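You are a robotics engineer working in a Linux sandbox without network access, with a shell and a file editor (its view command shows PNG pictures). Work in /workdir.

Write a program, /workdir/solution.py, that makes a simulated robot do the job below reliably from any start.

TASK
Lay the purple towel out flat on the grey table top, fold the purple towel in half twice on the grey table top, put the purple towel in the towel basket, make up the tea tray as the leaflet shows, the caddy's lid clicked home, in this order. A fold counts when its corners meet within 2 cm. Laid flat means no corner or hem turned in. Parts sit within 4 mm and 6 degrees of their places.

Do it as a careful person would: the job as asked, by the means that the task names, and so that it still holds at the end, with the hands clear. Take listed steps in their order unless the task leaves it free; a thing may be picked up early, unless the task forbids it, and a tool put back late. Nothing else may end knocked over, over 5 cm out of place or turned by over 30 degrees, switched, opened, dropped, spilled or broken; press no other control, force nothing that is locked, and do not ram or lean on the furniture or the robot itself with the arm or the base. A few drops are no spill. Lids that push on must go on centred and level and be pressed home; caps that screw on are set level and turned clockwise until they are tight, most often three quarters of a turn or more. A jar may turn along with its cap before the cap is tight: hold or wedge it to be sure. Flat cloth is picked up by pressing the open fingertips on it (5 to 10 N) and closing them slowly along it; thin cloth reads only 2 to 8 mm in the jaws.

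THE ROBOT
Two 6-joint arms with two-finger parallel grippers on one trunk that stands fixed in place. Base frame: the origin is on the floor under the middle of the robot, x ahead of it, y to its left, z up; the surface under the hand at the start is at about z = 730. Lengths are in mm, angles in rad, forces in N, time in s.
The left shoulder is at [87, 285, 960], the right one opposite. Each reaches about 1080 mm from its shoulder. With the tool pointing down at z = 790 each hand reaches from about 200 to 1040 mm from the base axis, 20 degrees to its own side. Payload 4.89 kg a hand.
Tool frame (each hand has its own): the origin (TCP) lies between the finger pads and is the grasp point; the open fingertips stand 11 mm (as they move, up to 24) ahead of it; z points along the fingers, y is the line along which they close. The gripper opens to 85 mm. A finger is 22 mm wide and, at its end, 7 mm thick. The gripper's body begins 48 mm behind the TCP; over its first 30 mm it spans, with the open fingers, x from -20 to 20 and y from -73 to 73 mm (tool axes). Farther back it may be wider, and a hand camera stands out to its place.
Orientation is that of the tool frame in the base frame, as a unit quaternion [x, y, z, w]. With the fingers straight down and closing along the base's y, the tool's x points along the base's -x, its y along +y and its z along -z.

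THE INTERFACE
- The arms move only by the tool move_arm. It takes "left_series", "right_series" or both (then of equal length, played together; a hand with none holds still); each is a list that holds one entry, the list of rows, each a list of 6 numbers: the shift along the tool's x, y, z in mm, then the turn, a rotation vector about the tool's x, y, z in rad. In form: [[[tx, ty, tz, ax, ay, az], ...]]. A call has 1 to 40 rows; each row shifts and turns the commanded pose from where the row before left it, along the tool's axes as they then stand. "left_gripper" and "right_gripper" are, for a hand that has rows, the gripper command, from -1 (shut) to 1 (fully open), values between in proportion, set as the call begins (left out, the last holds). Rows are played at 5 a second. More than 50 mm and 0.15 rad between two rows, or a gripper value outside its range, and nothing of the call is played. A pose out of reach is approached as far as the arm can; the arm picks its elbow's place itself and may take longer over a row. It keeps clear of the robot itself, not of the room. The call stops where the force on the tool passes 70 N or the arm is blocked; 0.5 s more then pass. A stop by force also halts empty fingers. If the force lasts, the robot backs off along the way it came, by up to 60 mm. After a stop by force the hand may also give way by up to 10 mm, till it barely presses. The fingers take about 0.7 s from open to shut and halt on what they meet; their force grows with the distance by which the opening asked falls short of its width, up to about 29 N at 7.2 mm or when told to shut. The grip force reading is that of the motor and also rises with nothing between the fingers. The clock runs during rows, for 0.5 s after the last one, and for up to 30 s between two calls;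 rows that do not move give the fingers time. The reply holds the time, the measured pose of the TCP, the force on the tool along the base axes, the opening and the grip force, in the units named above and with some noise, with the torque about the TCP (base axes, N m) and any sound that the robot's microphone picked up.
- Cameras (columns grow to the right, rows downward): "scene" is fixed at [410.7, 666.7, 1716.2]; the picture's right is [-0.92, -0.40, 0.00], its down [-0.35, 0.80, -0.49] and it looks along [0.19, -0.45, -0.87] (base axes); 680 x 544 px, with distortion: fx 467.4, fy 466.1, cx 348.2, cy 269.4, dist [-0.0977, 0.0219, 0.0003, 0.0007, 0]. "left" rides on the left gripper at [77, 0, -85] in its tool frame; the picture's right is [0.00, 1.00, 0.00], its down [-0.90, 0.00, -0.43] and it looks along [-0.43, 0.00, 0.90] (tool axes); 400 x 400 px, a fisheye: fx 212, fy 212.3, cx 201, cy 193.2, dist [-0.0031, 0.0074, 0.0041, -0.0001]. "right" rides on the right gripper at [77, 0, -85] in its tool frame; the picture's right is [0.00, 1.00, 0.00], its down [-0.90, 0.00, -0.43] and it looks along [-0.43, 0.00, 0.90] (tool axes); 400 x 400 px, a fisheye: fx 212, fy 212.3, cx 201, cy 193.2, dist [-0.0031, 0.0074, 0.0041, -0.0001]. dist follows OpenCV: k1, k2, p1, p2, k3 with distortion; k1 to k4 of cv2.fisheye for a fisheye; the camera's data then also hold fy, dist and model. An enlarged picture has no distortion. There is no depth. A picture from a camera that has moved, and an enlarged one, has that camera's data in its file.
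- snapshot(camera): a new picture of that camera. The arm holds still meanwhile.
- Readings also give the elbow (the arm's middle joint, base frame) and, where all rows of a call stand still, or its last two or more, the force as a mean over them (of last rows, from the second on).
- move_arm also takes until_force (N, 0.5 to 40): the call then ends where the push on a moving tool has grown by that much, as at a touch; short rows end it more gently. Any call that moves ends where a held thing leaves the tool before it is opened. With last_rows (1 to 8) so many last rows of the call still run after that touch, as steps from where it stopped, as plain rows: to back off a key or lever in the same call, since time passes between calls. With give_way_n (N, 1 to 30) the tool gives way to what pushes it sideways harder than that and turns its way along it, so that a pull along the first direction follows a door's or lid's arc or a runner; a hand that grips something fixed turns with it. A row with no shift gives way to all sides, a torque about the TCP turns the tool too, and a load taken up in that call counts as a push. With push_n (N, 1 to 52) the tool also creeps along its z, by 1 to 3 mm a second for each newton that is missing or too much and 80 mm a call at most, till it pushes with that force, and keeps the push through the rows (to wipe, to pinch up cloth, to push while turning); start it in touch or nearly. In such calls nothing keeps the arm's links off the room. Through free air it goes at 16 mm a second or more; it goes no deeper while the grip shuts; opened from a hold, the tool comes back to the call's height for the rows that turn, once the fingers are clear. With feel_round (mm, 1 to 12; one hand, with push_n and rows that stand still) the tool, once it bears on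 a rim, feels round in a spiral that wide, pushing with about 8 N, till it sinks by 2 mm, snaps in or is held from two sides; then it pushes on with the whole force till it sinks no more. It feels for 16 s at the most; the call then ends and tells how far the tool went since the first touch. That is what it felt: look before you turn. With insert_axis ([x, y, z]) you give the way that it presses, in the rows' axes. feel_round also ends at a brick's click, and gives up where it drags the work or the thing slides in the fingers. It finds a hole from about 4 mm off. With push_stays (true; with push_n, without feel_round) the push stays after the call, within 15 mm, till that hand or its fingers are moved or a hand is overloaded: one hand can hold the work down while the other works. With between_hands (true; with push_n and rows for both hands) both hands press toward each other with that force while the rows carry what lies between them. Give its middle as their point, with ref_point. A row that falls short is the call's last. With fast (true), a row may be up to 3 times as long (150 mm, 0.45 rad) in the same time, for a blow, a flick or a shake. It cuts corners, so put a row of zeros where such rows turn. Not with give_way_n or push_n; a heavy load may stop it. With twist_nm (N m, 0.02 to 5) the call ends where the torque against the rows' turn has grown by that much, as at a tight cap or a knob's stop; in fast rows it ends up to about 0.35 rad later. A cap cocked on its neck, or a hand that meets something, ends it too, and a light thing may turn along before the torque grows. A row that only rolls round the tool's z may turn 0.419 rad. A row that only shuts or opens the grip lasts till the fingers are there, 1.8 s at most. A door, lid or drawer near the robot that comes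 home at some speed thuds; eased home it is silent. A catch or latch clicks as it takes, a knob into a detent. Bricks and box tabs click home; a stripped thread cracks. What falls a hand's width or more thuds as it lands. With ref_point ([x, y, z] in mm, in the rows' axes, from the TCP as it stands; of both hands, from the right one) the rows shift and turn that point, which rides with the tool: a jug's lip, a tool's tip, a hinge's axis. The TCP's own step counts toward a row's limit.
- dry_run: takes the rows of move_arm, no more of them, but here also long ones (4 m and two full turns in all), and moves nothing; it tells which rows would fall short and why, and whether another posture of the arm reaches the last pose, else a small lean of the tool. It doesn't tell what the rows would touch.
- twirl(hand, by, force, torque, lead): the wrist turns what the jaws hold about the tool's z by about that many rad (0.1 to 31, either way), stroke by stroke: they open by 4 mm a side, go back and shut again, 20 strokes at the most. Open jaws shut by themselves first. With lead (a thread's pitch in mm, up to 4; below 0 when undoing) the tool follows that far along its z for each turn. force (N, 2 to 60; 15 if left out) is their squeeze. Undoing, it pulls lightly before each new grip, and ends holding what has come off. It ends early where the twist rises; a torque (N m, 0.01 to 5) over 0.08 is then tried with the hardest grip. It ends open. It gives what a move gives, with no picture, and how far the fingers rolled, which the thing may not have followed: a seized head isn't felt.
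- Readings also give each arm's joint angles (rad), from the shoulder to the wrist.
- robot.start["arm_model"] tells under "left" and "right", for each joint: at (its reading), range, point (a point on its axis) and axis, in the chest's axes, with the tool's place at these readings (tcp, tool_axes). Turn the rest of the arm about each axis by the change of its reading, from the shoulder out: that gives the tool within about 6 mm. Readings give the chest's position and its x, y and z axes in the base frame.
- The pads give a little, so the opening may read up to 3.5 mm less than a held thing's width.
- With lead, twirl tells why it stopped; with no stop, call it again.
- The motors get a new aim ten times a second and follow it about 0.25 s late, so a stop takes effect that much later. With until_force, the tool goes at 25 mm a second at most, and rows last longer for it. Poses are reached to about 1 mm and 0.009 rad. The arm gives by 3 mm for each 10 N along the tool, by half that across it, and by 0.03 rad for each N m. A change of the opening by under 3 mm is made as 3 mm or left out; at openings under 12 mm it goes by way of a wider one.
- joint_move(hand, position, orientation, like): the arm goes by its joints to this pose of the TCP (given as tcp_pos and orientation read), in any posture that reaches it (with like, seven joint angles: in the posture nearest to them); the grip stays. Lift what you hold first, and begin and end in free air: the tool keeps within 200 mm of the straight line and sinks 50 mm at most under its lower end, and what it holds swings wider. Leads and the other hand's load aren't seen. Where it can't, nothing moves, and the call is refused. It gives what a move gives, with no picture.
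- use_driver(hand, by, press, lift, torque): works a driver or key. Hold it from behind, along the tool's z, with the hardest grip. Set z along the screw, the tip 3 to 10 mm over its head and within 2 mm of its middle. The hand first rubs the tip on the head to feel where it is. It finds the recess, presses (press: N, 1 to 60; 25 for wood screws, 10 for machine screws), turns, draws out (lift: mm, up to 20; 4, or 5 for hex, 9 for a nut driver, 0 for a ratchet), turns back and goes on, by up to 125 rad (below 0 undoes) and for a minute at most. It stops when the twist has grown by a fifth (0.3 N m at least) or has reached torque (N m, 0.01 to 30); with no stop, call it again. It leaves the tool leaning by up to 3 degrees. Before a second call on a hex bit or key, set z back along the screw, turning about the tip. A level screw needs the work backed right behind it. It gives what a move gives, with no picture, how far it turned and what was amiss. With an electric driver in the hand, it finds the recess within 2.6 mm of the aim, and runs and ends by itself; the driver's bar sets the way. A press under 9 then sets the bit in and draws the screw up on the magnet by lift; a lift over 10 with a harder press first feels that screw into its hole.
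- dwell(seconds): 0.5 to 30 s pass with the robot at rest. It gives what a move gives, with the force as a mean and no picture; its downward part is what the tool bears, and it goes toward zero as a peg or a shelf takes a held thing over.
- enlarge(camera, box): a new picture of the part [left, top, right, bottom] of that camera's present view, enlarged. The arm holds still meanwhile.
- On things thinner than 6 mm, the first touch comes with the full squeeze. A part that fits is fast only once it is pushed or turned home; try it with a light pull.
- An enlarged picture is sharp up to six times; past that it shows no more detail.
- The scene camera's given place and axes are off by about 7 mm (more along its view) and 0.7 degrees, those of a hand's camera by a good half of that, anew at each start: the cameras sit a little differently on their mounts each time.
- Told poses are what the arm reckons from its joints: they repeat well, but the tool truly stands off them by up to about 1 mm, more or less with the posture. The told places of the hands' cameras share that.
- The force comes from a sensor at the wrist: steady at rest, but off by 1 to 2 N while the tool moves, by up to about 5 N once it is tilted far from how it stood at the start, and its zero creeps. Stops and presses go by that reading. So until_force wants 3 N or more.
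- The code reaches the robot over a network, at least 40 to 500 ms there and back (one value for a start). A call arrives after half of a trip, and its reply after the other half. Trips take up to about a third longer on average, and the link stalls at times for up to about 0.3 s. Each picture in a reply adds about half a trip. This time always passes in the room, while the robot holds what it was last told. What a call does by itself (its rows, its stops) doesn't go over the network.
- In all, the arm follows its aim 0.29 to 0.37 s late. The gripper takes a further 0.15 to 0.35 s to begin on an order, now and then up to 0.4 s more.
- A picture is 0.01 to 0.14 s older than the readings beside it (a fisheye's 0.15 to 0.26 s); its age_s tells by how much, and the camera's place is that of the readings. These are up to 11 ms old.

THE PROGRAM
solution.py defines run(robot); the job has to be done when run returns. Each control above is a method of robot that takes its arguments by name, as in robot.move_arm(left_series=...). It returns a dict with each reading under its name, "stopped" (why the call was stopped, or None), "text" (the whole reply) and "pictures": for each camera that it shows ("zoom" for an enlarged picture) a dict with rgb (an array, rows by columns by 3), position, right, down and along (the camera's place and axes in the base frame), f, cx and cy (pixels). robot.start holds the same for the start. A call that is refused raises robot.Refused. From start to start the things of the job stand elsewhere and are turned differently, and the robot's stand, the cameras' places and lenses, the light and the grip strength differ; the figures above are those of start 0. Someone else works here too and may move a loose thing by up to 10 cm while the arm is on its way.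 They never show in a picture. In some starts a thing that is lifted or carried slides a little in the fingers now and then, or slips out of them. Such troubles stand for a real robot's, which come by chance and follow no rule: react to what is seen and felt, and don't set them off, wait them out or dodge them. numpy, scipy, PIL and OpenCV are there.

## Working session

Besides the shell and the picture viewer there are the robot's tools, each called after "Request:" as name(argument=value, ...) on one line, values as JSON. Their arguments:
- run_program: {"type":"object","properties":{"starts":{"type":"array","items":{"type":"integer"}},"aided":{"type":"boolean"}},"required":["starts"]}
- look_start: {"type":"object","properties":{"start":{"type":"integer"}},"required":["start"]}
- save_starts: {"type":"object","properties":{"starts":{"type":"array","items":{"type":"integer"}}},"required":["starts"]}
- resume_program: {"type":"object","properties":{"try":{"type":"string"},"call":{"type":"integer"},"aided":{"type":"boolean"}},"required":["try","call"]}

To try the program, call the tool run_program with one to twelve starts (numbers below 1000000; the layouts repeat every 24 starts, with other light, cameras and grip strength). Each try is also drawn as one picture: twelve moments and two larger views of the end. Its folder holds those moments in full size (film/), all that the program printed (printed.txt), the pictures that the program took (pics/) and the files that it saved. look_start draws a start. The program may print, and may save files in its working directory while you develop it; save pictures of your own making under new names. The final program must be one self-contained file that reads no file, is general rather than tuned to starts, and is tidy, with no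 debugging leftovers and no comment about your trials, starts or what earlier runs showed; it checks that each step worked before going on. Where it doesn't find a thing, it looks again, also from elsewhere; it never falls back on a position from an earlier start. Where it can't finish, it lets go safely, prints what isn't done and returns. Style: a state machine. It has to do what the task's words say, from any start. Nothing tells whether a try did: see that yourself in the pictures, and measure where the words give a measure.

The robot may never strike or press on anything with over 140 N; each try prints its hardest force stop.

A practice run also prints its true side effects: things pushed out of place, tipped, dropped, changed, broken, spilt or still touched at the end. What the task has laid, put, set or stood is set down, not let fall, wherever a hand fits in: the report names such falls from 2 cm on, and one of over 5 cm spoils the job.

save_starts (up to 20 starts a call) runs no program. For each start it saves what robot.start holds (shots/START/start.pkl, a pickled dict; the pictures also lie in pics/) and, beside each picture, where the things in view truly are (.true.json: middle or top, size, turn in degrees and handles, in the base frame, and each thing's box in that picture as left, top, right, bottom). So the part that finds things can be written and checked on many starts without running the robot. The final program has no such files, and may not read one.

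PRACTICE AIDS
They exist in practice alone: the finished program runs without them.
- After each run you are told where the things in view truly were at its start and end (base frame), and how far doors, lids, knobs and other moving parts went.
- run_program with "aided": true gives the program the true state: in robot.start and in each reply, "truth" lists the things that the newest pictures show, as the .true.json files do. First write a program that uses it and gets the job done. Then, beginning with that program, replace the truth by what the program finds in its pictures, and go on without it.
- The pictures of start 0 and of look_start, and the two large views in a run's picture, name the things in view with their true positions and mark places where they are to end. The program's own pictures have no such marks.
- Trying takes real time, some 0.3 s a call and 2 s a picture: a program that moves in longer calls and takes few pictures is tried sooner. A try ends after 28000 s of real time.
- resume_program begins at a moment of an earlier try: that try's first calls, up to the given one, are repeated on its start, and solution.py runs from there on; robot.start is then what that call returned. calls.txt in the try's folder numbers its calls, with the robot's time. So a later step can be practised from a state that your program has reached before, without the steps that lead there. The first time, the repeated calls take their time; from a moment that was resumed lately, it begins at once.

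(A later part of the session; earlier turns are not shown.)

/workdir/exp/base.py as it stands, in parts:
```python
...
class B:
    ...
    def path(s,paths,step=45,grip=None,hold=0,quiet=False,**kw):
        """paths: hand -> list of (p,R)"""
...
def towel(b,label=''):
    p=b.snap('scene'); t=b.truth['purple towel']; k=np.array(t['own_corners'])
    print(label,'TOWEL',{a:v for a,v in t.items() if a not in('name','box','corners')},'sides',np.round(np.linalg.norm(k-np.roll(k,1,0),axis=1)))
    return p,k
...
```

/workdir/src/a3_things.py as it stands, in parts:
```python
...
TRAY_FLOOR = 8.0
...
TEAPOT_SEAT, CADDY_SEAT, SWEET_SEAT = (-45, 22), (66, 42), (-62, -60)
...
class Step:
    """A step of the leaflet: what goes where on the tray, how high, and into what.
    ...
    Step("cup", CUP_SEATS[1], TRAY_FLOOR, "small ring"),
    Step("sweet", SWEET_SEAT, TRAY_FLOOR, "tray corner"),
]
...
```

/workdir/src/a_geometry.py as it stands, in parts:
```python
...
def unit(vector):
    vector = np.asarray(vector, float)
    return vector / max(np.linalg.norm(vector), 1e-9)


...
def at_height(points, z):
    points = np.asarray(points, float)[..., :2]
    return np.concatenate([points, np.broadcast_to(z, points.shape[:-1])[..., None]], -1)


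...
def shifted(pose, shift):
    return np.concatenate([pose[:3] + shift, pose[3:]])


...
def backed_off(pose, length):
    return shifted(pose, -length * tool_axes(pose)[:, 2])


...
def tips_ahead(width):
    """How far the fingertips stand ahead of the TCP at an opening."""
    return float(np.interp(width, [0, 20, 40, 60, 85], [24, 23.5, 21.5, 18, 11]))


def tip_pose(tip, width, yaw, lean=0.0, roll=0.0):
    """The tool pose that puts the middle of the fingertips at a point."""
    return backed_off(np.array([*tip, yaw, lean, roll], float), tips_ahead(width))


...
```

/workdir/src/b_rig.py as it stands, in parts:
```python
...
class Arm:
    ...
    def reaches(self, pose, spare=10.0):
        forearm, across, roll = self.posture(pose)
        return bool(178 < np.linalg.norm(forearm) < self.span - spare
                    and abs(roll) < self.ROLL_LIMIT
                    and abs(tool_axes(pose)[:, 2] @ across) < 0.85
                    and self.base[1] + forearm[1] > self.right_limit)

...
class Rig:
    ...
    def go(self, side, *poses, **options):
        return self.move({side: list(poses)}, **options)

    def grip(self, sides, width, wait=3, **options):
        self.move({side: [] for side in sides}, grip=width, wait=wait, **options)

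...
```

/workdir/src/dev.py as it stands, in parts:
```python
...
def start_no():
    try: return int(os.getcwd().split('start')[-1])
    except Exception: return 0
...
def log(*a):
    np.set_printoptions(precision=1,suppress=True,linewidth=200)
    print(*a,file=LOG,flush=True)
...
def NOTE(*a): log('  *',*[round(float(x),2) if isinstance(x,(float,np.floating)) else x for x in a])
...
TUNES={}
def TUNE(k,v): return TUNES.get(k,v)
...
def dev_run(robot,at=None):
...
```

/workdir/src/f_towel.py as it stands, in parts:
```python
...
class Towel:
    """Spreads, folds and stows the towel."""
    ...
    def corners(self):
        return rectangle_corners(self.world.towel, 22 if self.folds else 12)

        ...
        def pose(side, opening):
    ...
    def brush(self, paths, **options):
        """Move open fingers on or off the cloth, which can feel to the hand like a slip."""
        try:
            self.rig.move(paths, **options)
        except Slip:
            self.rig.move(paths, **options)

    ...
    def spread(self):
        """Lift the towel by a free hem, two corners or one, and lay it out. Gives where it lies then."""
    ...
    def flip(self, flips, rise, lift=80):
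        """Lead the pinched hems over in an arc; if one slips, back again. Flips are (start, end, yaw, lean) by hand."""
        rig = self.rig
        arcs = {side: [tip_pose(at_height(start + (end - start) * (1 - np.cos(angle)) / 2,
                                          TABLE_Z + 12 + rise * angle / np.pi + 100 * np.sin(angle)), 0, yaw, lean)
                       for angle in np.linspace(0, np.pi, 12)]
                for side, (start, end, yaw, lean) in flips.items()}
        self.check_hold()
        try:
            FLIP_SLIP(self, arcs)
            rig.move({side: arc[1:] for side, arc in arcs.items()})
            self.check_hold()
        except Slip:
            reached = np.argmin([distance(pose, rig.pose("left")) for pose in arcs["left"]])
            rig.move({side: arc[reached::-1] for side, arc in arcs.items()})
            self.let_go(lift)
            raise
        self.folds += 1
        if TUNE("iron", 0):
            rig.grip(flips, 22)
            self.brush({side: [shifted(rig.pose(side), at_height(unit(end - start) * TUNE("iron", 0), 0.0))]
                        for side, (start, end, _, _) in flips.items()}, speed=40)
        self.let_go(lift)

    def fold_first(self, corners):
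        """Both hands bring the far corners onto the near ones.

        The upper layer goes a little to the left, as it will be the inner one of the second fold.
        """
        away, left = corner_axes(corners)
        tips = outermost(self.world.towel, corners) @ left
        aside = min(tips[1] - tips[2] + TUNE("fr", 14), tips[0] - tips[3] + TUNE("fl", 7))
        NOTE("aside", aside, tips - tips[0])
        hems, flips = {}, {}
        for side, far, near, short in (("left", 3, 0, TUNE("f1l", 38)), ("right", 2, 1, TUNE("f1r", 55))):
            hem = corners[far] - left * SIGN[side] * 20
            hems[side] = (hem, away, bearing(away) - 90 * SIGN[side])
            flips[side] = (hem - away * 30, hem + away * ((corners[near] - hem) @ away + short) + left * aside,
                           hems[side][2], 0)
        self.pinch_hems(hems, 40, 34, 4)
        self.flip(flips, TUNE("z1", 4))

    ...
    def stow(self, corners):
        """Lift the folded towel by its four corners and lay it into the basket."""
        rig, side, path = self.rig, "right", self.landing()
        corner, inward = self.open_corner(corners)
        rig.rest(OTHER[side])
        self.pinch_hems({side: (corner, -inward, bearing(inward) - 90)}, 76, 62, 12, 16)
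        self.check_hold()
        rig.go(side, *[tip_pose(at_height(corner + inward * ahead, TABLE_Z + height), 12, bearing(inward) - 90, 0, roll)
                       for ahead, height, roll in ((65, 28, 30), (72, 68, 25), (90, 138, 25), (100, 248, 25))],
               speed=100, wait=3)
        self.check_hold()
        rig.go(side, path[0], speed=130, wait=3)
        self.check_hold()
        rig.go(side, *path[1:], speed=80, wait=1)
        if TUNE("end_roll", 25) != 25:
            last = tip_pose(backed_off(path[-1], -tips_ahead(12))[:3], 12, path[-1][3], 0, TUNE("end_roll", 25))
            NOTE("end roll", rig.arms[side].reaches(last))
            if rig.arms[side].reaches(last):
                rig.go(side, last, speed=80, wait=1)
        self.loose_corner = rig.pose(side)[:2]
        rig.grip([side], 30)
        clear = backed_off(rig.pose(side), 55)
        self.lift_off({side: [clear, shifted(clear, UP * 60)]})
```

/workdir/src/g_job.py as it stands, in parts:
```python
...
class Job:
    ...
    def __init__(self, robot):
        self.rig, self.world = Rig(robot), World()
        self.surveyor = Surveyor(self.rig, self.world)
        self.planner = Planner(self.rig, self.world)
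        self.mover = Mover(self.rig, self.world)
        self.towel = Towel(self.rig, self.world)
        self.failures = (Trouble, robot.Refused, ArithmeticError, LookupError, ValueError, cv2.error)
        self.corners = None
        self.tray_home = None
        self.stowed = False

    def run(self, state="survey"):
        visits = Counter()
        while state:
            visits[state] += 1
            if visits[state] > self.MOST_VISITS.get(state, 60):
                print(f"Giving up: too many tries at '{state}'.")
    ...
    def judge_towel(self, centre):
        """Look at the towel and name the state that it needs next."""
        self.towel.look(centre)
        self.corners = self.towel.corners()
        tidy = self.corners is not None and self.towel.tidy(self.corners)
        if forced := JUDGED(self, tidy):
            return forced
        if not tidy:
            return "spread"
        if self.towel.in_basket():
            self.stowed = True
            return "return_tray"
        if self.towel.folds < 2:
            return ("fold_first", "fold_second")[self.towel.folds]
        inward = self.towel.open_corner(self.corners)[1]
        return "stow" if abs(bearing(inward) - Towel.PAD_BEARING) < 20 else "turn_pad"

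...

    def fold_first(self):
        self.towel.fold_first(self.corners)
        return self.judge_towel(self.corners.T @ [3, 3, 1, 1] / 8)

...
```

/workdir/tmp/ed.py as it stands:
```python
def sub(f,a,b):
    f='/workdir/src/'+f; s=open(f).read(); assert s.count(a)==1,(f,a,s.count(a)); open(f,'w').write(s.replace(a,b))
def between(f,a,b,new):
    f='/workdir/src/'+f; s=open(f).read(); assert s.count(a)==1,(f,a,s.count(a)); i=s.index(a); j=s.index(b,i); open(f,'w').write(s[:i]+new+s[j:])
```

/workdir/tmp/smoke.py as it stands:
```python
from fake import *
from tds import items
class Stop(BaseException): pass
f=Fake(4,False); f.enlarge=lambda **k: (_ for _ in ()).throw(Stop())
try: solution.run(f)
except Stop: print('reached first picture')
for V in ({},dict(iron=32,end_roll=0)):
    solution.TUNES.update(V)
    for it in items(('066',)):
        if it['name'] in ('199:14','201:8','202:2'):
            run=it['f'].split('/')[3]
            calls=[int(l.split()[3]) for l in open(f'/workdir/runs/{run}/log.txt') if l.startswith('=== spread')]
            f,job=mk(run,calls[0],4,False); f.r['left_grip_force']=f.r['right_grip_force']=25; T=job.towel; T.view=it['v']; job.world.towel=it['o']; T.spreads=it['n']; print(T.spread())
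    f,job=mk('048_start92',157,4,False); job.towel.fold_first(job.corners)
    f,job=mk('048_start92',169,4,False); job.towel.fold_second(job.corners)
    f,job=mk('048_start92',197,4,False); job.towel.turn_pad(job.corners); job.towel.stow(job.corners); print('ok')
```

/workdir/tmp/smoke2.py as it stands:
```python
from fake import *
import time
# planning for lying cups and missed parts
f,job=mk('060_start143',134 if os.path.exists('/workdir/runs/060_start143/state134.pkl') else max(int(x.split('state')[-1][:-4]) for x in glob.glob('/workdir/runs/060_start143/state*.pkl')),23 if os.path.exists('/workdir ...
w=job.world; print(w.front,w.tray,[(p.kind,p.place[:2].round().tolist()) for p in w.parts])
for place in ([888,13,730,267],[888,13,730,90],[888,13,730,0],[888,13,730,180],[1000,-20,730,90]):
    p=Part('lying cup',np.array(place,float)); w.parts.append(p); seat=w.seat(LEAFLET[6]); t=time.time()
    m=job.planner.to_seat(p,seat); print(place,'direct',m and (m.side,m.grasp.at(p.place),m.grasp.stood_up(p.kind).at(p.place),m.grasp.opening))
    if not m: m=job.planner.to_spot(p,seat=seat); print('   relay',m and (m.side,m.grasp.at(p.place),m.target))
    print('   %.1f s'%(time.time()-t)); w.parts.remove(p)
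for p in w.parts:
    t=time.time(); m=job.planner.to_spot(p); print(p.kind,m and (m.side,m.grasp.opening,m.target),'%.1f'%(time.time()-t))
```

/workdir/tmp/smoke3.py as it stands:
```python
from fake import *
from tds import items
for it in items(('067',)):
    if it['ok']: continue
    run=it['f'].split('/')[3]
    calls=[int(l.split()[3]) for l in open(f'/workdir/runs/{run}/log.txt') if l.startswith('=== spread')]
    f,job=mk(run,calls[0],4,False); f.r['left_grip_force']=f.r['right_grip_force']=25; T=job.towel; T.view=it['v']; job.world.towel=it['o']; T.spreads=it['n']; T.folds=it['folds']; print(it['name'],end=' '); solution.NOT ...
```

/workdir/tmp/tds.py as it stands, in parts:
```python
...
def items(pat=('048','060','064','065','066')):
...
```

```bash
cd /workdir && grep -H "socket" runs/06[0-7]_start*/log.txt | sed 's/runs\///; s/\/log.txt://; s/\* socket//' | python3 -c "
import sys,re,collections
D=collections.defaultdict(list)
for l in sys.stdin:
    m=re.match(r'(\S+)\s+(.*?) \[(.*)\]',l); D[m[2]].append([float(x) for x in m[3].split()])
import numpy as np
for k,v in D.items(): v=np.array(v); print(k,len(v),v.mean(0).round(1),v.std(0).round(1),np.sort(np.linalg.norm(v,axis=1))[-5:].round(1))
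"; grep -h "seated\|pecked" runs/06[0-7]_start*/log.txt | grep seated | python3 -c "
import sys,collections
D=collections.defaultdict(list)
for l in sys.stdin:
    p=l.split(); D[' '.join(p[2:-1])].append(float(p[-1]))
for k,v in D.items(): print(k,sorted(v))
"; sed -n 690,704p runs/067_start212/log.txt | cut -c1-220; sed -n 640,655p runs/067_start212/log.txt | cut -c1-220
```

```text
large ring 31 [ 0.3 -0. ] [0.7 0.6] [1.3 1.4 1.5 2.  2.1]
teapot 16 [0.4 0.1] [0.8 0.7] [1.3 1.5 1.6 2.1 2.2]
strainer 45 [1.6 2.4] [1.  1.7] [4.3 4.4 4.5 4.5 4.5]
caddy 10 [0.7 0.2] [1.  0.6] [1.1 1.3 1.7 2.3 2.5]
inner lid 11 [0.9 0.2] [0.7 0.8] [1.4 1.5 1.9 2.1 2.2]
small ring 21 [0.3 0.1] [0.4 0.7] [0.9 1.2 1.5 2.  2.2]
brackets 10 [-0.1  1.4] [0.3 1.4] [1.2 2.6 2.9 3.  3.3]
tray corner 4 [-0.7 -2.9] [0.3 1.8] [0.4 3.9 4.1 4.2]
teapot [-0.19, 0.34, 0.35, 0.41, 0.6, 0.72, 0.76, 0.87, 0.91, 0.93, 0.94, 0.98, 1.03, 1.17, 1.33, 1.54, 1.98, 5.94, 6.58]
strainer [0.3, 0.5, 0.7, 1.2, 1.3, 1.3, 1.4, 1.6, 2.8, 3.2, 3.4, 3.5, 4.0, 4.1, 5.3, 5.9]
teapot lid [-0.6, -0.5, -0.5, -0.5, -0.4, -0.3, -0.3, -0.3, -0.3, -0.3, -0.3, -0.3, -0.2, -0.2, -0.2, -0.2, -0.2, -0.1, -0.1, -0.1, -0.1, -0.1, -0.1, 0.0, 0.0, 0.0, 0.0, 0.0, 0.0, 0.0, 0.0, 0.0, 0.1, 0.1, 0.1, 0.1, 0.1, 0.1, 0.2, 0.2, 0.2, 0.4, 3.9, 6.6, 7.0]
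caddy [-0.1, 0.5, 3.3, 3.6, 3.8, 4.1, 4.2, 4.3, 4.4, 4.6, 4.6, 5.8]
inner lid [-0.4, 0.2, 0.2, 0.3, 0.3, 0.4, 0.6, 1.0, 1.2, 2.3]
outer lid [1.2, 1.4, 1.4, 1.5, 1.6, 1.7, 1.8, 2.2, 2.5, 12.8, 16.0]
cup [-4.8, 0.0, 0.1, 0.1, 0.1, 0.2, 0.2, 0.4, 0.4, 0.4, 0.5, 0.6, 0.6, 0.7, 0.7, 0.7, 1.1, 2.0, 6.2, 6.3, 6.4]
sweet [0.0, 0.3, 0.3, 0.4, 0.6, 0.6, 6.8, 6.9, 7.0, 7.1, 7.2, 7.3, 7.3, 11.9]
   #501 enlarge {'camera': 'left', 'box': [134, 88, 266, 220]}
   #502 1150.9 l [796.2, 439.4, 817.0, 104.5, -0.1, -0.2] F[-0.6, 0.2, 0.2] w55.8 g0.0 j92   
   #503 enlarge {'camera': 'left', 'box': [112, 87, 288, 263]}
   #504 1154.8 l [796.7, 439.5, 762.5, 104.5, -0.1, -0.1] F[-0.5, -0.1, 0.4] w55.8 g0.1 j92 {'until_force': 6}  
   #505 1157.6 l [796.7, 439.5, 762.6, 104.5, -0.1, -0.2] F[-0.4, -0.3, 0.2] w19.9 g41.2 j92   
   #506 1159.0 l [796.8, 439.5, 782.3, 104.5, -0.1, -0.1] F[-0.4, -0.1, -0.6] w19.9 g41.3 j92   
  * way [25, 25, 25, 25, 25, 25, 25, 25, 25, 25, 25, 25, 39, 59, 82, 95, 95, 82, 99]
   #507 1165.1 l [553.8, 563.8, 860.3, 83.1, -0.3, -0.0] F[-0.3, -0.2, -0.7] w19.9 g41.2 j52   
   #508 enlarge {'camera': 'left', 'box': [100, 0, 300, 200]}
  * socket tray corner [-0.3  0.2]
   #509 1167.8 l [526.8, 511.7, 859.4, 83.1, -0.3, -0.0] F[0.4, 0.1, -0.9] w19.9 g40.7 j56   
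   #510 1172.5 l [547.2, 508.7, 787.0, 83.1, -0.3, -0.0] F[-0.3, -0.1, -0.6] w19.9 g40.7 j57 {'until_force': 4}  
   #511 1173.7 l [547.1, 508.9, 786.6, 83.1, -0.3, -0.0] F[-0.5, 0.0, -0.4] w19.9 g40.8 j57   
   #512 1176.5 l [547.7, 509.3, 770.8, 83.1, -0.2, -0.1] F[0.0, 0.2, 0.5] w19.9 g40.9 j57 {'until_force': 4} stopped in row 10 (left hand): the force on the tool changed by as much as was asked; the  
  * seated sweet 0.3
  * seat sweet [803.8 419.7 730.  -74.2] left [797.8 440.8 762.5 105.8   0.    0. ] [544.9 487.3 738.  -96.9]
   #465 1072.6 l [797.1, 440.5, 877.3, 105.7, 0.1, -0.2] F[-0.4, 0.0, 0.2] w55.8 g0.0 j94   
   #466 enlarge {'camera': 'left', 'box': [134, 87, 266, 219]}
   #467 1075.1 l [796.4, 439.9, 817.4, 105.2, 0.2, -0.0] F[0.1, -0.2, -0.2] w55.8 g0.0 j93   
   #468 enlarge {'camera': 'left', 'box': [112, 87, 288, 263]}
   #469 1078.9 l [796.6, 439.9, 762.4, 105.2, 0.2, -0.0] F[-0.5, 0.4, -0.1] w55.8 g0.1 j93 {'until_force': 6}  
   #470 1081.7 l [796.6, 439.9, 762.6, 105.2, 0.2, -0.0] F[-0.4, -0.2, 0.2] w19.9 g41.0 j93   
   #471 1083.2 l [796.8, 439.8, 782.5, 105.2, 0.2, -0.1] F[0.0, 0.1, -0.8] w19.9 g40.9 j93   
  * way [25, 25, 25, 25, 25, 25, 25, 25, 25, 25, 25, 25, 39, 59, 82, 95, 95, 82, 99]
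   #472 1089.1 l [554.3, 562.1, 861.5, 83.4, 0.3, 0.2] F[0.1, 0.1, -0.6] w19.9 g41.1 j52   
   #473 enlarge {'camera': 'left', 'box': [102, 1, 300, 199]}
  * socket tray corner [-0.8 -4.1]
   #474 1091.7 l [526.8, 505.6, 860.8, 83.4, 0.2, 0.2] F[0.0, 0.3, -0.4] w19.9 g40.8 j57   
   #475 1096.5 l [546.4, 503.8, 787.1, 83.4, 0.2, 0.2] F[-1.3, -0.1, -0.6] w19.9 g40.9 j58 {'until_force': 4}  
   #476 1097.7 l [546.4, 504.0, 787.2, 83.4, 0.3, 0.2] F[-1.3, 0.0, -0.5] w19.9 g41.1 j58   
   #477 1099.7 l [546.5, 503.5, 777.7, 83.4, 0.2, 0.2] F[0.1, -0.2, 0.4] w19.9 g40.4 j58 {'until_force': 4} stopped in row 5 (left hand): the force on the tool changed by as much as was asked; the c 
```

```bash
cd /workdir && python3 - <<'E'
import sys; sys.path.insert(0,'tmp')
from ed import *
sub('a3_things.py','Step("sweet", SWEET_SEAT, TRAY_FLOOR, "tray corner"),','Step("sweet", SWEET_SEAT, TRAY_FLOOR, "tray corner", play=3.0),')
E
cat tmp/fs.py; cat exp/b67.py; cd tmp; python3 fs.py '06[67]_*'
```

```text
"""corner statistics per stage, in the pad's frame"""
import re,glob,sys,numpy as np
np.set_printoptions(precision=0,suppress=True,linewidth=200)
def turned(p,a): c,s=np.cos(np.radians(a)),np.sin(np.radians(a)); return p@np.array([[c,s],[-s,c]])
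def ang(v): return np.degrees(np.arctan2(v[1],v[0]))
rows={}
for d in sorted(sum((glob.glob('/workdir/runs/'+p) for p in sys.argv[1:]),[])):
    L=open(d+'/log.txt').read().split('\n'); state=None; order=None; sil=None
    for l in L:
        if l.startswith('==='): state=l.split()[1]
        m=re.match(r'  \* tidy\? \d (\[\[.*?\]\])',l)
        if m: sil=np.array(eval(m[1]))
        m=re.match(r'TOWEL folds (\d) (\w+) spread \d+ (\[\[.*?\]\])',l)
        if not m: continue
        k=np.array(eval(m[3]),float); f=int(m[1])
        if f==0:
            if m[2]=='ok':
                order=[np.argmax(k[:,:2]@v) for v in ((-1,1),(-1,-1),(1,-1),(1,1))]; k0=k[order]; rot=ang(k0[0]-k0[1])-90
                print(d[-11:],'flat rot %.0f'%rot,'sides',np.linalg.norm(k0-np.roll(k0,-1,0),axis=1))
            continue
        if order is None: continue
        k=k[order]
        if f==1:
            r=[turned(k[3,:2]-k[0,:2],-rot),turned(k[2,:2]-k[1,:2],-rot)]
            print('     ',state,m[2],'FL-NL',r[0],'FR-NR',r[1],'max %.0f'%max(map(np.linalg.norm,r))); rows.setdefault(state,[]).append(np.ravel(r))
        else:
            if sil is not None:
                c=min(sil,key=lambda p:np.linalg.norm(p-k[:,:2].mean(0))); a=ang(sil.mean(0)-c)+45
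            r=turned(k[[3,2,1],:2]-k[0,:2],-a); sp=max(np.linalg.norm(p[:2]-q[:2]) for p in k for q in k)
            print('     ',state,m[2],'FL',r[0],'FR',r[1],'NR',r[2],'spread %.0f'%sp,'z',k[[0,3,2,1],2]-730); rows.setdefault(state,[]).append(np.ravel(r))
for s,r in rows.items(): print(s,len(r),'mean',np.mean(r,0),'sd',np.std(r,0))
def run(robot):
    n=start_no(); i=n-205
    TUNES.update(surveys=5,skip=7,calls=800,only='towel')
    if i%2: TUNES.update(iron=32,f2=49)
    TUNES.update(end_roll=(25,25,10,10,0,0)[i%6])
    if i in (0,7): TUNES.update(only='')
    if i==2: TUNES.update(slip_fold=1,slip_at=6,slip_side='left')
    if i==5: TUNES.update(slip_fold=2,slip_at=6,slip_side='right')
    if i in (3,4,8,9):
        pair=Towel.pair_grips
        Towel.pair_grips=lambda s,t: pair(s,t) if s.spreads else None
    log('TUNES',TUNES)
    dev_run(robot)
66_start194 flat rot -6 sides [318. 316. 302. 308.]
      fold_first ok FL-NL [12. 13.] FR-NR [-13.  18.] max 22
      fold_second ok FL [11. 16.] FR [2. 8.] NR [6. 2.] spread 19 z [ 3.  9. 13. 31.]
      turn_pad ok FL [12. 16.] FR [3. 8.] NR [5. 1.] spread 20 z [ 3.  8. 13. 30.]
      stow ok FL [ 3. 20.] FR [-6. 16.] NR [-7. 13.] spread 20 z [ 7.  8. 14. 28.]
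66_start195 flat rot -2 sides [317. 313. 304. 311.]
      fold_first ok FL-NL [9. 0.] FR-NR [-1.  7.] max 9
      fold_second ok FL [4. 6.] FR [ 2. 15.] NR [3. 0.] spread 15 z [ 3. 10. 21. 32.]
      turn_pad ok FL [4. 7.] FR [ 2. 15.] NR [3. 1.] spread 16 z [ 3.  8. 12. 31.]
      stow ok FL [-3. 13.] FR [-3. 21.] NR [-10.  10.] spread 21 z [ 7.  7. 11. 31.]
66_start196 flat rot -3 sides [318. 312. 300. 310.]
      fold_first ok FL-NL [11.  9.] FR-NR [-7. 17.] max 18
66_start198 flat rot -1 sides [316. 309. 310. 315.]
      fold_first ok FL-NL [5. 4.] FR-NR [-7. 10.] max 12
      fold_second ok FL [2. 5.] FR [ 0. 20.] NR [4. 4.] spread 20 z [ 3. 10. 13. 33.]
      turn_pad ok FL [1. 5.] FR [ 0. 20.] NR [3. 4.] spread 20 z [ 3.  9. 12. 32.]
      stow ok FL [-3. 10.] FR [-5. 23.] NR [-8. 12.] spread 24 z [ 7.  9. 12. 30.]
66_start199 flat rot -1 sides [316. 313. 305. 310.]
      fold_first ok FL-NL [4. 5.] FR-NR [-4. 11.] max 12
      fold_second ok FL [1. 7.] FR [-3. 10.] NR [ 3. -8.] spread 18 z [ 3.  9. 15. 33.]
66_start201 flat rot -4 sides [317. 312. 306. 311.]
      fold_first ok FL-NL [3. 7.] FR-NR [-10.  13.] max 17
66_start204 flat rot -2 sides [317. 313. 305. 312.]
      fold_first ok FL-NL [4. 6.] FR-NR [-9. 10.] max 13
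      fold_second ok FL [1. 7.] FR [ 1. 15.] NR [ 7. -0.] spread 16 z [ 3.  8. 12. 33.]
      turn_pad ok FL [2. 8.] FR [ 2. 15.] NR [ 8. -2.] spread 18 z [ 3.  8. 12. 32.]
      stow ok FL [-2. 11.] FR [-2. 20.] NR [-1. 10.] spread 20 z [ 7.  8. 13. 32.]
67_start207 flat rot -3 sides [318. 312. 304. 315.]
67_start208 flat rot -1 sides [317. 314. 311. 315.]
      fold_first ok FL-NL [4. 6.] FR-NR [-1. 13.] max 13
      fold_second ok FL [4. 8.] FR [1. 5.] NR [ 7. -7.] spread 15 z [ 5.  8. 14. 33.]
      turn_pad ok FL [4. 7.] FR [1. 5.] NR [ 6. -9.] spread 16 z [ 4.  8. 14. 32.]
      stow ok FL [-12.  18.] FR [-15.  21.] NR [-15.  10.] spread 26 z [ 7.  7. 11. 29.]
67_start209 flat rot 2 sides [316. 311. 308. 310.]
      fold_first ok FL-NL [-3.  6.] FR-NR [-8. 10.] max 13
      fold_second ok FL [-5.  6.] FR [-6.  8.] NR [ 0. -4.] spread 13 z [ 3.  9. 14. 24.]
      turn_pad ok FL [-6.  6.] FR [-6.  8.] NR [ 1. -4.] spread 14 z [ 3.  9. 15. 24.]
      stow ok FL [-12.  14.] FR [-12.  19.] NR [-9.  8.] spread 22 z [ 7.  7. 11. 25.]
67_start210 flat rot 0 sides [319. 309. 302. 316.]
      fold_first ok FL-NL [-0. -2.] FR-NR [-1.  7.] max 7
      make_room BAD FL-NL [ 1. -0.] FR-NR [20. 62.] max 65
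67_start212 flat rot -1 sides [317. 315. 303. 312.]
      fold_first ok FL-NL [3. 2.] FR-NR [1. 9.] max 9
      fold_second ok FL [1. 3.] FR [2. 9.] NR [ 6. -8.] spread 18 z [ 3. 10. 15. 31.]
      turn_pad ok FL [2. 3.] FR [1. 7.] NR [  5. -11.] spread 18 z [ 3.  9. 15. 31.]
      stow ok FL [-3.  6.] FR [-2. 10.] NR [-4. -5.] spread 15 z [ 7. 11. 17. 33.]
67_start215 flat rot -2 sides [318. 305. 299. 313.]
      fold_first ok FL-NL [ 0. -7.] FR-NR [-3. -2.] max 7
      fold_second ok FL [-2. -7.] FR [ 4. 14.] NR [ 7. -8.] spread 22 z [ 3. 12. 14. 32.]
      turn_pad ok FL [-1. -7.] FR [ 6. 14.] NR [ 8. -9.] spread 23 z [ 3. 12. 13. 33.]
      stow ok FL [-6. -2.] FR [ 3. 17.] NR [0. 1.] spread 21 z [ 7. 11. 14. 32.]
67_start216 flat rot -2 sides [318. 309. 297. 314.]
      fold_first ok FL-NL [ 2. -3.] FR-NR [3. 5.] max 6
      fold_second ok FL [ 0. -2.] FR [5. 2.] NR [  7. -17.] spread 19 z [ 3. 11. 20. 33.]
      turn_pad ok FL [-0. -1.] FR [4. 3.] NR [  5. -17.] spread 20 z [ 3. 10. 18. 32.]
      stow ok FL [-3.  0.] FR [4. 3.] NR [ -1. -14.] spread 18 z [ 7. 12. 19. 30.]
fold_first 13 mean [ 4.  4. -5. 10.] sd [4. 5. 4. 5.]
fold_second 10 mean [ 2.  5.  1. 11.  5. -4.] sd [4. 6. 3. 5. 2. 6.]
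turn_pad 9 mean [ 2.  5.  2. 11.  5. -5.] sd [4. 6. 3. 5. 2. 7.]
stow 9 mean [-4. 10. -4. 17. -6.  5.] sd [5. 7. 6. 6. 5. 9.]
make_room 1 mean [ 1. -0. 20. 62.] sd [0. 0. 0. 0.]
```

```bash
cd /workdir && grep -H -A1 "tidy? 0" runs/06[678]_*/log.txt | grep -v "^--" | sed 's/runs\///; s/\/log.txt.//' | sed -E 's/\* tidy\? 0 \[\[.*\]\] //' | cut -c1-190 | grep -B1 " 0\.9[5-9] \| 1\.0 " | grep -v "^--" | head -90; grep -h "CORNERS" runs/068_*/log.txt | cut -c1-200 | head -20
```

```text
066_start194  [320.2 318.3 304.3 313.4] [-2.2 -3.3 -5.  -3.2] 1.0 0.18
066_start194TOWEL folds 0 ok spread 439 [[468, 74, 733], [437, -242, 733], [752, -261, 733], [774, 40, 733]] 0.98 744.0
066_start195  [317.6 317.6 309.4 314.9] [-1.2 -3.1 -7.2 -6.5] 1.0 0.16
066_start195TOWEL folds 0 ok spread 442 [[557, 216, 733], [544, -101, 733], [857, -108, 733], [867, 196, 733]] 0.99 743.0
066_start196  [319.6 316.1 308.9 315.6] [-2.4 -1.6 -7.2 -7.2] 1.0 0.16
066_start196TOWEL folds 0 ok spread 439 [[558, 158, 733], [544, -160, 733], [856, -164, 733], [867, 136, 733]] 0.99 741.0
066_start196TOWEL folds 0 BAD spread 206 [[797, 46, 733], [599, -12, 733], [763, -32, 776], [742, 12, 764]] 0.28 788.0
066_start198  [316.3 306.9 289.5 315.3] [-1.  -5.  -0.4 -4.3] 1.0 0.23
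066_start198TOWEL folds 0 BAD spread 431 [[456, 161, 733], [466, -155, 733], [762, -142, 746], [765, 152, 733]] 0.93 755.0
066_start198  [319.3 311.3 316.5 316.8] [-1.1 -3.1 -4.3 -5.5] 1.0 0.16
066_start198TOWEL folds 0 ok spread 448 [[460, 164, 733], [454, -152, 733], [763, -166, 733], [774, 144, 735]] 1.0 740.0
066_start199  [318.2 314.7 313.2 317.1] [-2.1 -3.1 -5.1 -6.9] 1.01 0.16
066_start199TOWEL folds 0 ok spread 441 [[567, 124, 733], [559, -192, 733], [872, -195, 733], [877, 110, 734]] 1.0 740.0
066_start199  [267.4 307.5 278.8 316.2] [ -2.3  -2.2 -13.7  -6.7] 0.99 0.2
066_start199TOWEL folds 0 BAD spread 377 [[832, -177, 733], [881, 99, 733], [569, 86, 734], [580, -128, 740]] 0.84 766.0
066_start201  [318.8 316.4 312.4 313.8] [-1.8 -2.9 -5.8 -4.8] 1.0 0.16
066_start201TOWEL folds 0 ok spread 441 [[514, 254, 733], [490, -62, 733], [801, -81, 733], [824, 224, 736]] 1.0 741.0
066_start201  [318.5 194.  328.6 267.8] [-1.5 -3.2 -5.9 -5.6] 0.98 0.5
066_start201TOWEL folds 0 BAD spread 413 [[678, -47, 744], [790, 227, 733], [547, 175, 734], [598, -139, 733]] 0.73 756.0
066_start202  [288.9 154.6 309.5 182.2] [-7.1 -4.7 -3.4 -4.7] 0.99 0.29
066_start202TOWEL folds 0 BAD spread 331 [[469, 150, 616], [531, -81, 573], [675, -109, 738], [691, 199, 736]] 0.52 761.0
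066_start204  [318.8 316.5 311.8 315.6] [-1.4 -2.6 -2.4 -5.8] 1.0 0.15
066_start204TOWEL folds 0 ok spread 443 [[501, 104, 733], [490, -213, 733], [803, -220, 733], [812, 85, 734]] 0.99 741.0
067_start206  [319.6 290.4 305.  313.6] [-1.5 -4.2 -6.9 -2.1] 1.04 0.19
067_start206TOWEL folds 0 BAD spread 435 [[525, 195, 733], [533, -122, 733], [796, -94, 733], [838, 188, 735]] 0.97 751.0
067_start206  [318.9 292.5 313.  315. ] [-1.1 -3.7 -7.4 -2.7] 1.03 0.17
067_start206TOWEL folds 0 BAD spread 434 [[518, 200, 733], [527, -114, 733], [796, -94, 733], [831, 196, 737]] 0.97 750.0
067_start207  [318.7 316.  310.8 317.5] [-1.7 -1.8 -3.7 -5.2] 1.0 0.15
067_start207TOWEL folds 0 ok spread 444 [[464, 125, 733], [449, -193, 733], [761, -205, 733], [778, 99, 734]] 1.0 740.0
067_start207  [317.5 298.5 330.5 197.6] [-1.3 -3.4  3.7 -8.1] 0.99 0.56
067_start207TOWEL folds 0 BAD spread 436 [[468, 126, 733], [450, -191, 733], [744, -212, 755], [557, 39, 742]] 0.78 756.0
067_start207  [319.  298.6 331.  197.5] [-0.9 -0.8  2.7 -7. ] 0.99 0.56
067_start207TOWEL folds 0 BAD spread 436 [[468, 126, 733], [447, -193, 733], [744, -212, 755], [557, 39, 742]] 0.78 756.0
067_start207  [319.1 297.6 331.3 197.1] [-1.1 -1.3  2.8 -9.3] 0.99 0.54
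067_start207TOWEL folds 0 BAD spread 434 [[474, 118, 733], [449, -200, 733], [743, -223, 745], [564, 26, 742]] 0.78 753.0
067_start207  [317.  302.7 331.  194.4] [-2.  -0.5  1.  -7.8] 1.0 0.55
067_start207TOWEL folds 0 BAD spread 438 [[482, 107, 733], [457, -208, 733], [761, -230, 738], [570, 9, 742]] 0.78 753.0
067_start207  [317.1 302.2 334.9 192.2] [-1.1 -0.4  1.5 -7.3] 1.0 0.55
067_start207TOWEL folds 0 BAD spread 361 [[717, -189, 735], [743, 117, 736], [522, 73, 733], [626, -224, 733]] 0.69 762.0
067_start207  [318.  239.5 311.1 264.6] [-3.3 -2.6 -1.8 -5.6] 0.99 0.25
067_start207TOWEL folds 0 BAD spread 387 [[712, -187, 733], [746, 120, 735], [523, 103, 733], [548, -212, 733]] 0.78 752.0
067_start207  [318.3 234.9 309.3 263.1] [-3.1 -1.4 -6.1 -6.3] 0.99 0.25
067_start208TOWEL folds 0 BAD spread 373 [[500, 99, 646], [555, 31, 733], [853, -23, 733], [601, 143, 734]] 0.4 755.0
067_start208  [317.  314.1 299.1 317. ] [-0.9 -1.5 -1.5 -6.2] 0.99 0.22
067_start208TOWEL folds 0 BAD spread 446 [[559, 183, 736], [876, 207, 735], [917, -83, 733], [607, -132, 733]] 0.97 750.0
067_start208  [318.1 315.5 315.5 318. ] [-0.9 -2.2 -4.6 -2.6] 1.0 0.15
067_start208TOWEL folds 0 ok spread 446 [[564, 220, 736], [879, 206, 735], [870, -105, 733], [556, -97, 733]] 1.0 739.0
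067_start209  [316.8 312.3 310.7 313.5] [-2.  -1.1 -4.4 -3.2] 1.01 0.16
067_start209TOWEL folds 0 ok spread 442 [[817, 272, 733], [507, 267, 733], [518, -49, 734], [829, -36, 736]] 1.0 741.0
067_start210  [320.7 313.4 304.8 313.6] [-1.  -2.  -6.3 -1.2] 1.01 0.17
067_start210TOWEL folds 0 ok spread 445 [[475, 158, 733], [476, -161, 735], [785, -149, 733], [791, 153, 734]] 0.98 744.0
067_start212  [319.  314.5 311.7 315.1] [-0.8 -1.9 -4.2 -4. ] 1.01 0.15
067_start212TOWEL folds 0 ok spread 442 [[509, 183, 733], [501, -134, 733], [816, -135, 733], [821, 168, 734]] 1.0 741.0
067_start214TOWEL folds 0 BAD spread 382 [[487, 130, 651], [555, -53, 738], [842, -12, 746], [575, 57, 732]] 0.43 764.0
067_start214  [268.5 261.5 307.2 173.8] [-4.4 -1.4 -6.6 -9.1] 0.96 0.43
067_start214TOWEL folds 0 BAD spread 345 [[710, 198, 743], [732, 278, 733], [611, 31, 734], [855, -44, 733]] 0.59 764.0
067_start215  [317.5 309.7 311.1 314.5] [ -1.2  -4.4 -10.1  -5.7] 1.0 0.17
067_start215TOWEL folds 0 ok spread 440 [[568, 303, 733], [559, -15, 733], [864, -23, 733], [880, 276, 735]] 0.99 746.0
067_start216  [321.  309.  309.5 315.4] [-2.2 -3.1 -6.4 -4.5] 1.01 0.18
067_start216TOWEL folds 0 ok spread 441 [[462, 355, 733], [453, 37, 733], [762, 32, 734], [775, 329, 735]] 0.98 748.0
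068_start211  [321.  318.  316.5 318. ] [-2.1 -2.1 -2.1 -1.4] 1.0 0.16
068_start211TOWEL folds 0 ok spread 443 [[883, 205, 742], [889, -108, 739], [575, -112, 738], [573, 202, 739]] 1.0 742.0
068_start211  [321.  317.8 319.6 318.2] [-0.4 -2.1 -3.2 -1.1] 1.0 0.15
068_start211TOWEL folds 0 ok spread 445 [[879, 198, 739], [882, -116, 736], [568, -120, 738], [565, 194, 739]] 1.0 740.0
068_start211  [322.5 318.2 318.  315. ] [-2.2 -3.1 -1.1 -0.4] 1.0 0.15
068_start211TOWEL folds 0 ok spread 448 [[590, 201, 733], [595, -117, 734], [910, -112, 738], [903, 200, 742]] 1.0 742.0
```

```bash
cd /workdir && python3 - <<'E'
import sys; sys.path.insert(0,'tmp')
from ed import *
sub('f_towel.py','''        if TUNE("iron", 0):
            rig.grip(flips, 22)
            self.brush({side: [shifted(rig.pose(side), at_height(unit(end - start) * TUNE("iron", 0), 0.0))]
                        for side, (start, end, _, _) in flips.items()}, speed=40)
''','')
sub('f_towel.py','''        if TUNE("end_roll", 25) != 25:
            last = tip_pose(backed_off(path[-1], -tips_ahead(12))[:3], 12, path[-1][3], 0, TUNE("end_roll", 25))
            NOTE("end roll", rig.arms[side].reaches(last))
            if rig.arms[side].reaches(last):
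                rig.go(side, last, speed=80, wait=1)
''','')
sub('f_towel.py','''        aside = min(tips[1] - tips[2] + TUNE("fr", 14), tips[0] - tips[3] + TUNE("fl", 7))
        NOTE("aside", aside, tips - tips[0])
''','''        aside = TUNE("s1", 10) + corners.T @ [1, 1, -1, -1] @ left / 2
        NOTE("aside", aside, tips - tips[0], (corners - corners[0]) @ left)
''')
sub('g_job.py','''        self.stowed = False

    def run(self, state="survey"):
        visits = Counter()
        while state:
            visits[state] += 1
            if visits[state] > self.MOST_VISITS.get(state, 60):''','''        self.stowed = False
        self.visits = Counter()

    def run(self, state="survey"):
        while state:
            self.visits[state] += 1
            if self.visits[state] > self.MOST_VISITS.get(state, 60):''')
sub('g_job.py','''        if self.towel.folds < 2:
            return ("fold_first"''','''        if not (self.towel.folds or self.towel.by_hem) and self.visits["smooth"] < 3:
            return "smooth"
        if self.towel.folds < 2:
            return ("fold_first"''')
sub('g_job.py','''    def fold_first(self):''','''    def smooth(self):
        """Pinched corners stay curled; laying the towel out once more, by a hem, takes that out."""
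        return self.spread()

    def fold_first(self):''')
E
cat > exp/b69.py <<'E'
def run(robot):
    n=start_no(); i=(n-217)%12
    TUNES.update(surveys=5,skip=9,calls=800,only='towel')
    if i in (0,5,8): TUNES.update(only='')
    if i in (1,6): TUNES.update(undo=1)
    if i in (2,7): TUNES.update(undo=2)
    if i==3: TUNES.update(slip_fold=1,slip_at=6,slip_side='left')
    if i==9: TUNES.update(slip_fold=2,slip_at=6,slip_side='right')
    if i==10:
        pair=Towel.pair_grips
        Towel.pair_grips=lambda s,t: pair(s,t) if s.spreads else None
    log('TUNES',TUNES)
    dev_run(robot)
E
./mk.sh exp/b69.py && cd tmp && python3 smoke.py 2>&1 | tail -12; python3 smoke2.py 2>&1 | tail -8; python3 smoke3.py 2>&1 | tail -30
```

```text
  * pinched [(5, 25), (5, 25)]
[732.  28.]
  * aside 11.69 [   0.  -317.2 -316.    -8.1] [   0.  -319.5 -319.3   -3.6]
  * tightened [(5, 0.1), (5, 0.0)] [(5, 0.1), (5, 0.0)]
  * tightened [(5, 0.1), (5, 0.0)] [(5, 0.1), (5, 0.0)]
  * tightened [(5, 0.0)] [(5, 0.0)]
  * tightened [(5, 0.0)] [(5, 0.0)]
  * tightened [(5, 0.1)] [(5, 0.1)]
  * tightened [(5, 0.1)] [(5, 0.1)]
  * tightened [(5, 0.0)] [(5, 0.0)]
  * tightened [(5, 0.0)] [(5, 0.0)]
ok
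inner lid ('left', 34.9, array([654., 647., 730.,   0.])) 0.3
strainer ('left', 84, array([834., 467., 730.,   0.])) 0.3
caddy ('right', 80, array([ 594., -253.,  730.,    0.])) 0.3
sweet ('left', 56, array([914. , 267. , 730. ,  94.7])) 0.4
outer lid ('right', 78.7, array([ 614., -133.,  730.,    0.])) 0.5
teapot ('left', 25.7, array([854. , 667. , 730. ,  32.5])) 0.0
teapot lid ('left', 37.6, array([834., 347., 730.,   0.])) 0.2
cup ('left', 77, array([834., 307., 730.,  20.])) 0.2
211:2 grips {'left': array([821. , 231.1, 756.5, -24.3]), 'right': array([744.1,  22.5, 756.5,  -8.5])}
211:3 hem grips {'left': (array([561.5, 185.5]), -89.45948981286934), 'right': (array([566. , -93.5]), 90.54051018713066)}
211:4 grips {'right': array([841.3,  -0.8, 756.5,  63.3])}
211:5 grips {'right': array([846.7,   0.2, 756.5,  38.9])}
211:6 grips {'left': array([566. ,  84.5, 756.5,   3.3]), 'right': array([852. , -27.6, 756.5,  93.5])}
211:7 grips {'left': array([597.3,  75.7, 756.5,  -7. ]), 'right': array([839.3,   5. , 756.5, 104.4])}
211:8 grips {'left': array([597.3, 102.2, 756.5, -17.2]), 'right': array([830.1,   2.2, 756.5,  77.4])}
211:9 grips {'left': array([862.2,  20.9, 756.5, -37.5]), 'right': array([591.8, -32.1, 756.5, -55. ])}
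212:2 grips {'left': array([761.3, 237.8, 756.5, -34.4]), 'right': array([657.1,  41.4, 756.5, -42.7])}
213:5 grips {'left': array([781.8, 101.5, 756.5, -65.7]), 'right': array([652.9, -64.4, 756.5, -45.1])}
213:6 grips {'left': array([513.4, 107.2, 756.5,  13.2]), 'right': array([772.4,  -3.3, 756.5, 108.6])}
213:7 grips {'left': array([767.9,  17.1, 756.5, -62.8]), 'right': array([502.4, -25.2, 756.5, -42. ])}
213:8 grips {'left': array([656.5, 108. , 756.5,  -2.2]), 'right': array([718.3, -95.5, 756.5,  41.3])}
213:9 grips {'left': array([572.5,  77.5, 756.5, -15.6]), 'right': array([772.1,  -8.6, 756.5, 107.1])}
213:10 grips {'left': array([784.8,   7. , 756.5, -81.1]), 'right': array([511.4, -32.1, 756.5, -57.6])}
213:11 grips {'left': array([775.6,  11.4, 756.5, -85.9]), 'right': array([507.3, -36.2, 756.5, -66. ])}
213:12 grips {'left': array([505. ,  72.5, 756.5,  62.4]), 'right': array([785.6,   5. , 756.5, 106.7])}
213:13 grips {'left': array([552. ,  74. , 756.5,  22.6]), 'right': array([769. , -21.5, 756.5, 105.7])}
214:4 grips {'left': array([850.2, 232.1, 756.5, -40.8]), 'right': array([715.2,  67. , 756.5, -42.2])}
214:5 hem grips {'left': (array([595.5, 155. ]), -26.68879996848446), 'right': (array([838.5,  39.5]), 153.31120003151554)}
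214:6 hem grips {'left': (array([550.5, 227. ]), -86.47438480282554), 'right': (array([565.5, -49. ]), 93.52561519717446)}
214:7 grips {'left': array([ 828.5,    6.3,  756.5, -133.1]), 'right': array([566.2, -33.2, 756.5, -33.1])}
214:8 grips {'left': array([842.7, 242. , 756.5, -36.2]), 'right': array([839.4, -27.1, 756.5,  32.8])}
214:9 grips {'left': array([853.4,  55.3, 756.5, -44.1]), 'right': array([628. ,   3. , 756.5, -37.9])}
214:10 grips {'left': array([597.9, 156.3, 756.5,   8.6]), 'right': array([816.6,  22.4, 756.5,  63.9])}
214:11 grips {'left': array([603.8, 160. , 756.5,   8.3]), 'right': array([815.6,  28.3, 756.5,  69.5])}
214:12 grips {'left': array([693.9, 263.8, 756.5,  33.6]), 'right': array([846.2, -19.1, 756.5,  23.4])}
215:2 grips {'left': array([836.7, 206.6, 756.5, -26.9]), 'right': array([723.1,  20.6, 756.5, -32.7])}
215:3 hem grips {'left': (array([552. , 264.5]), -85.93368122519402), 'right': (array([568.5, -11.5]), 94.06631877480598)}
216:2 grips {'left': array([737.7, 208.9, 756.5, -29.5]), 'right': array([630.7,  12.6, 756.5, -35.9])}
```

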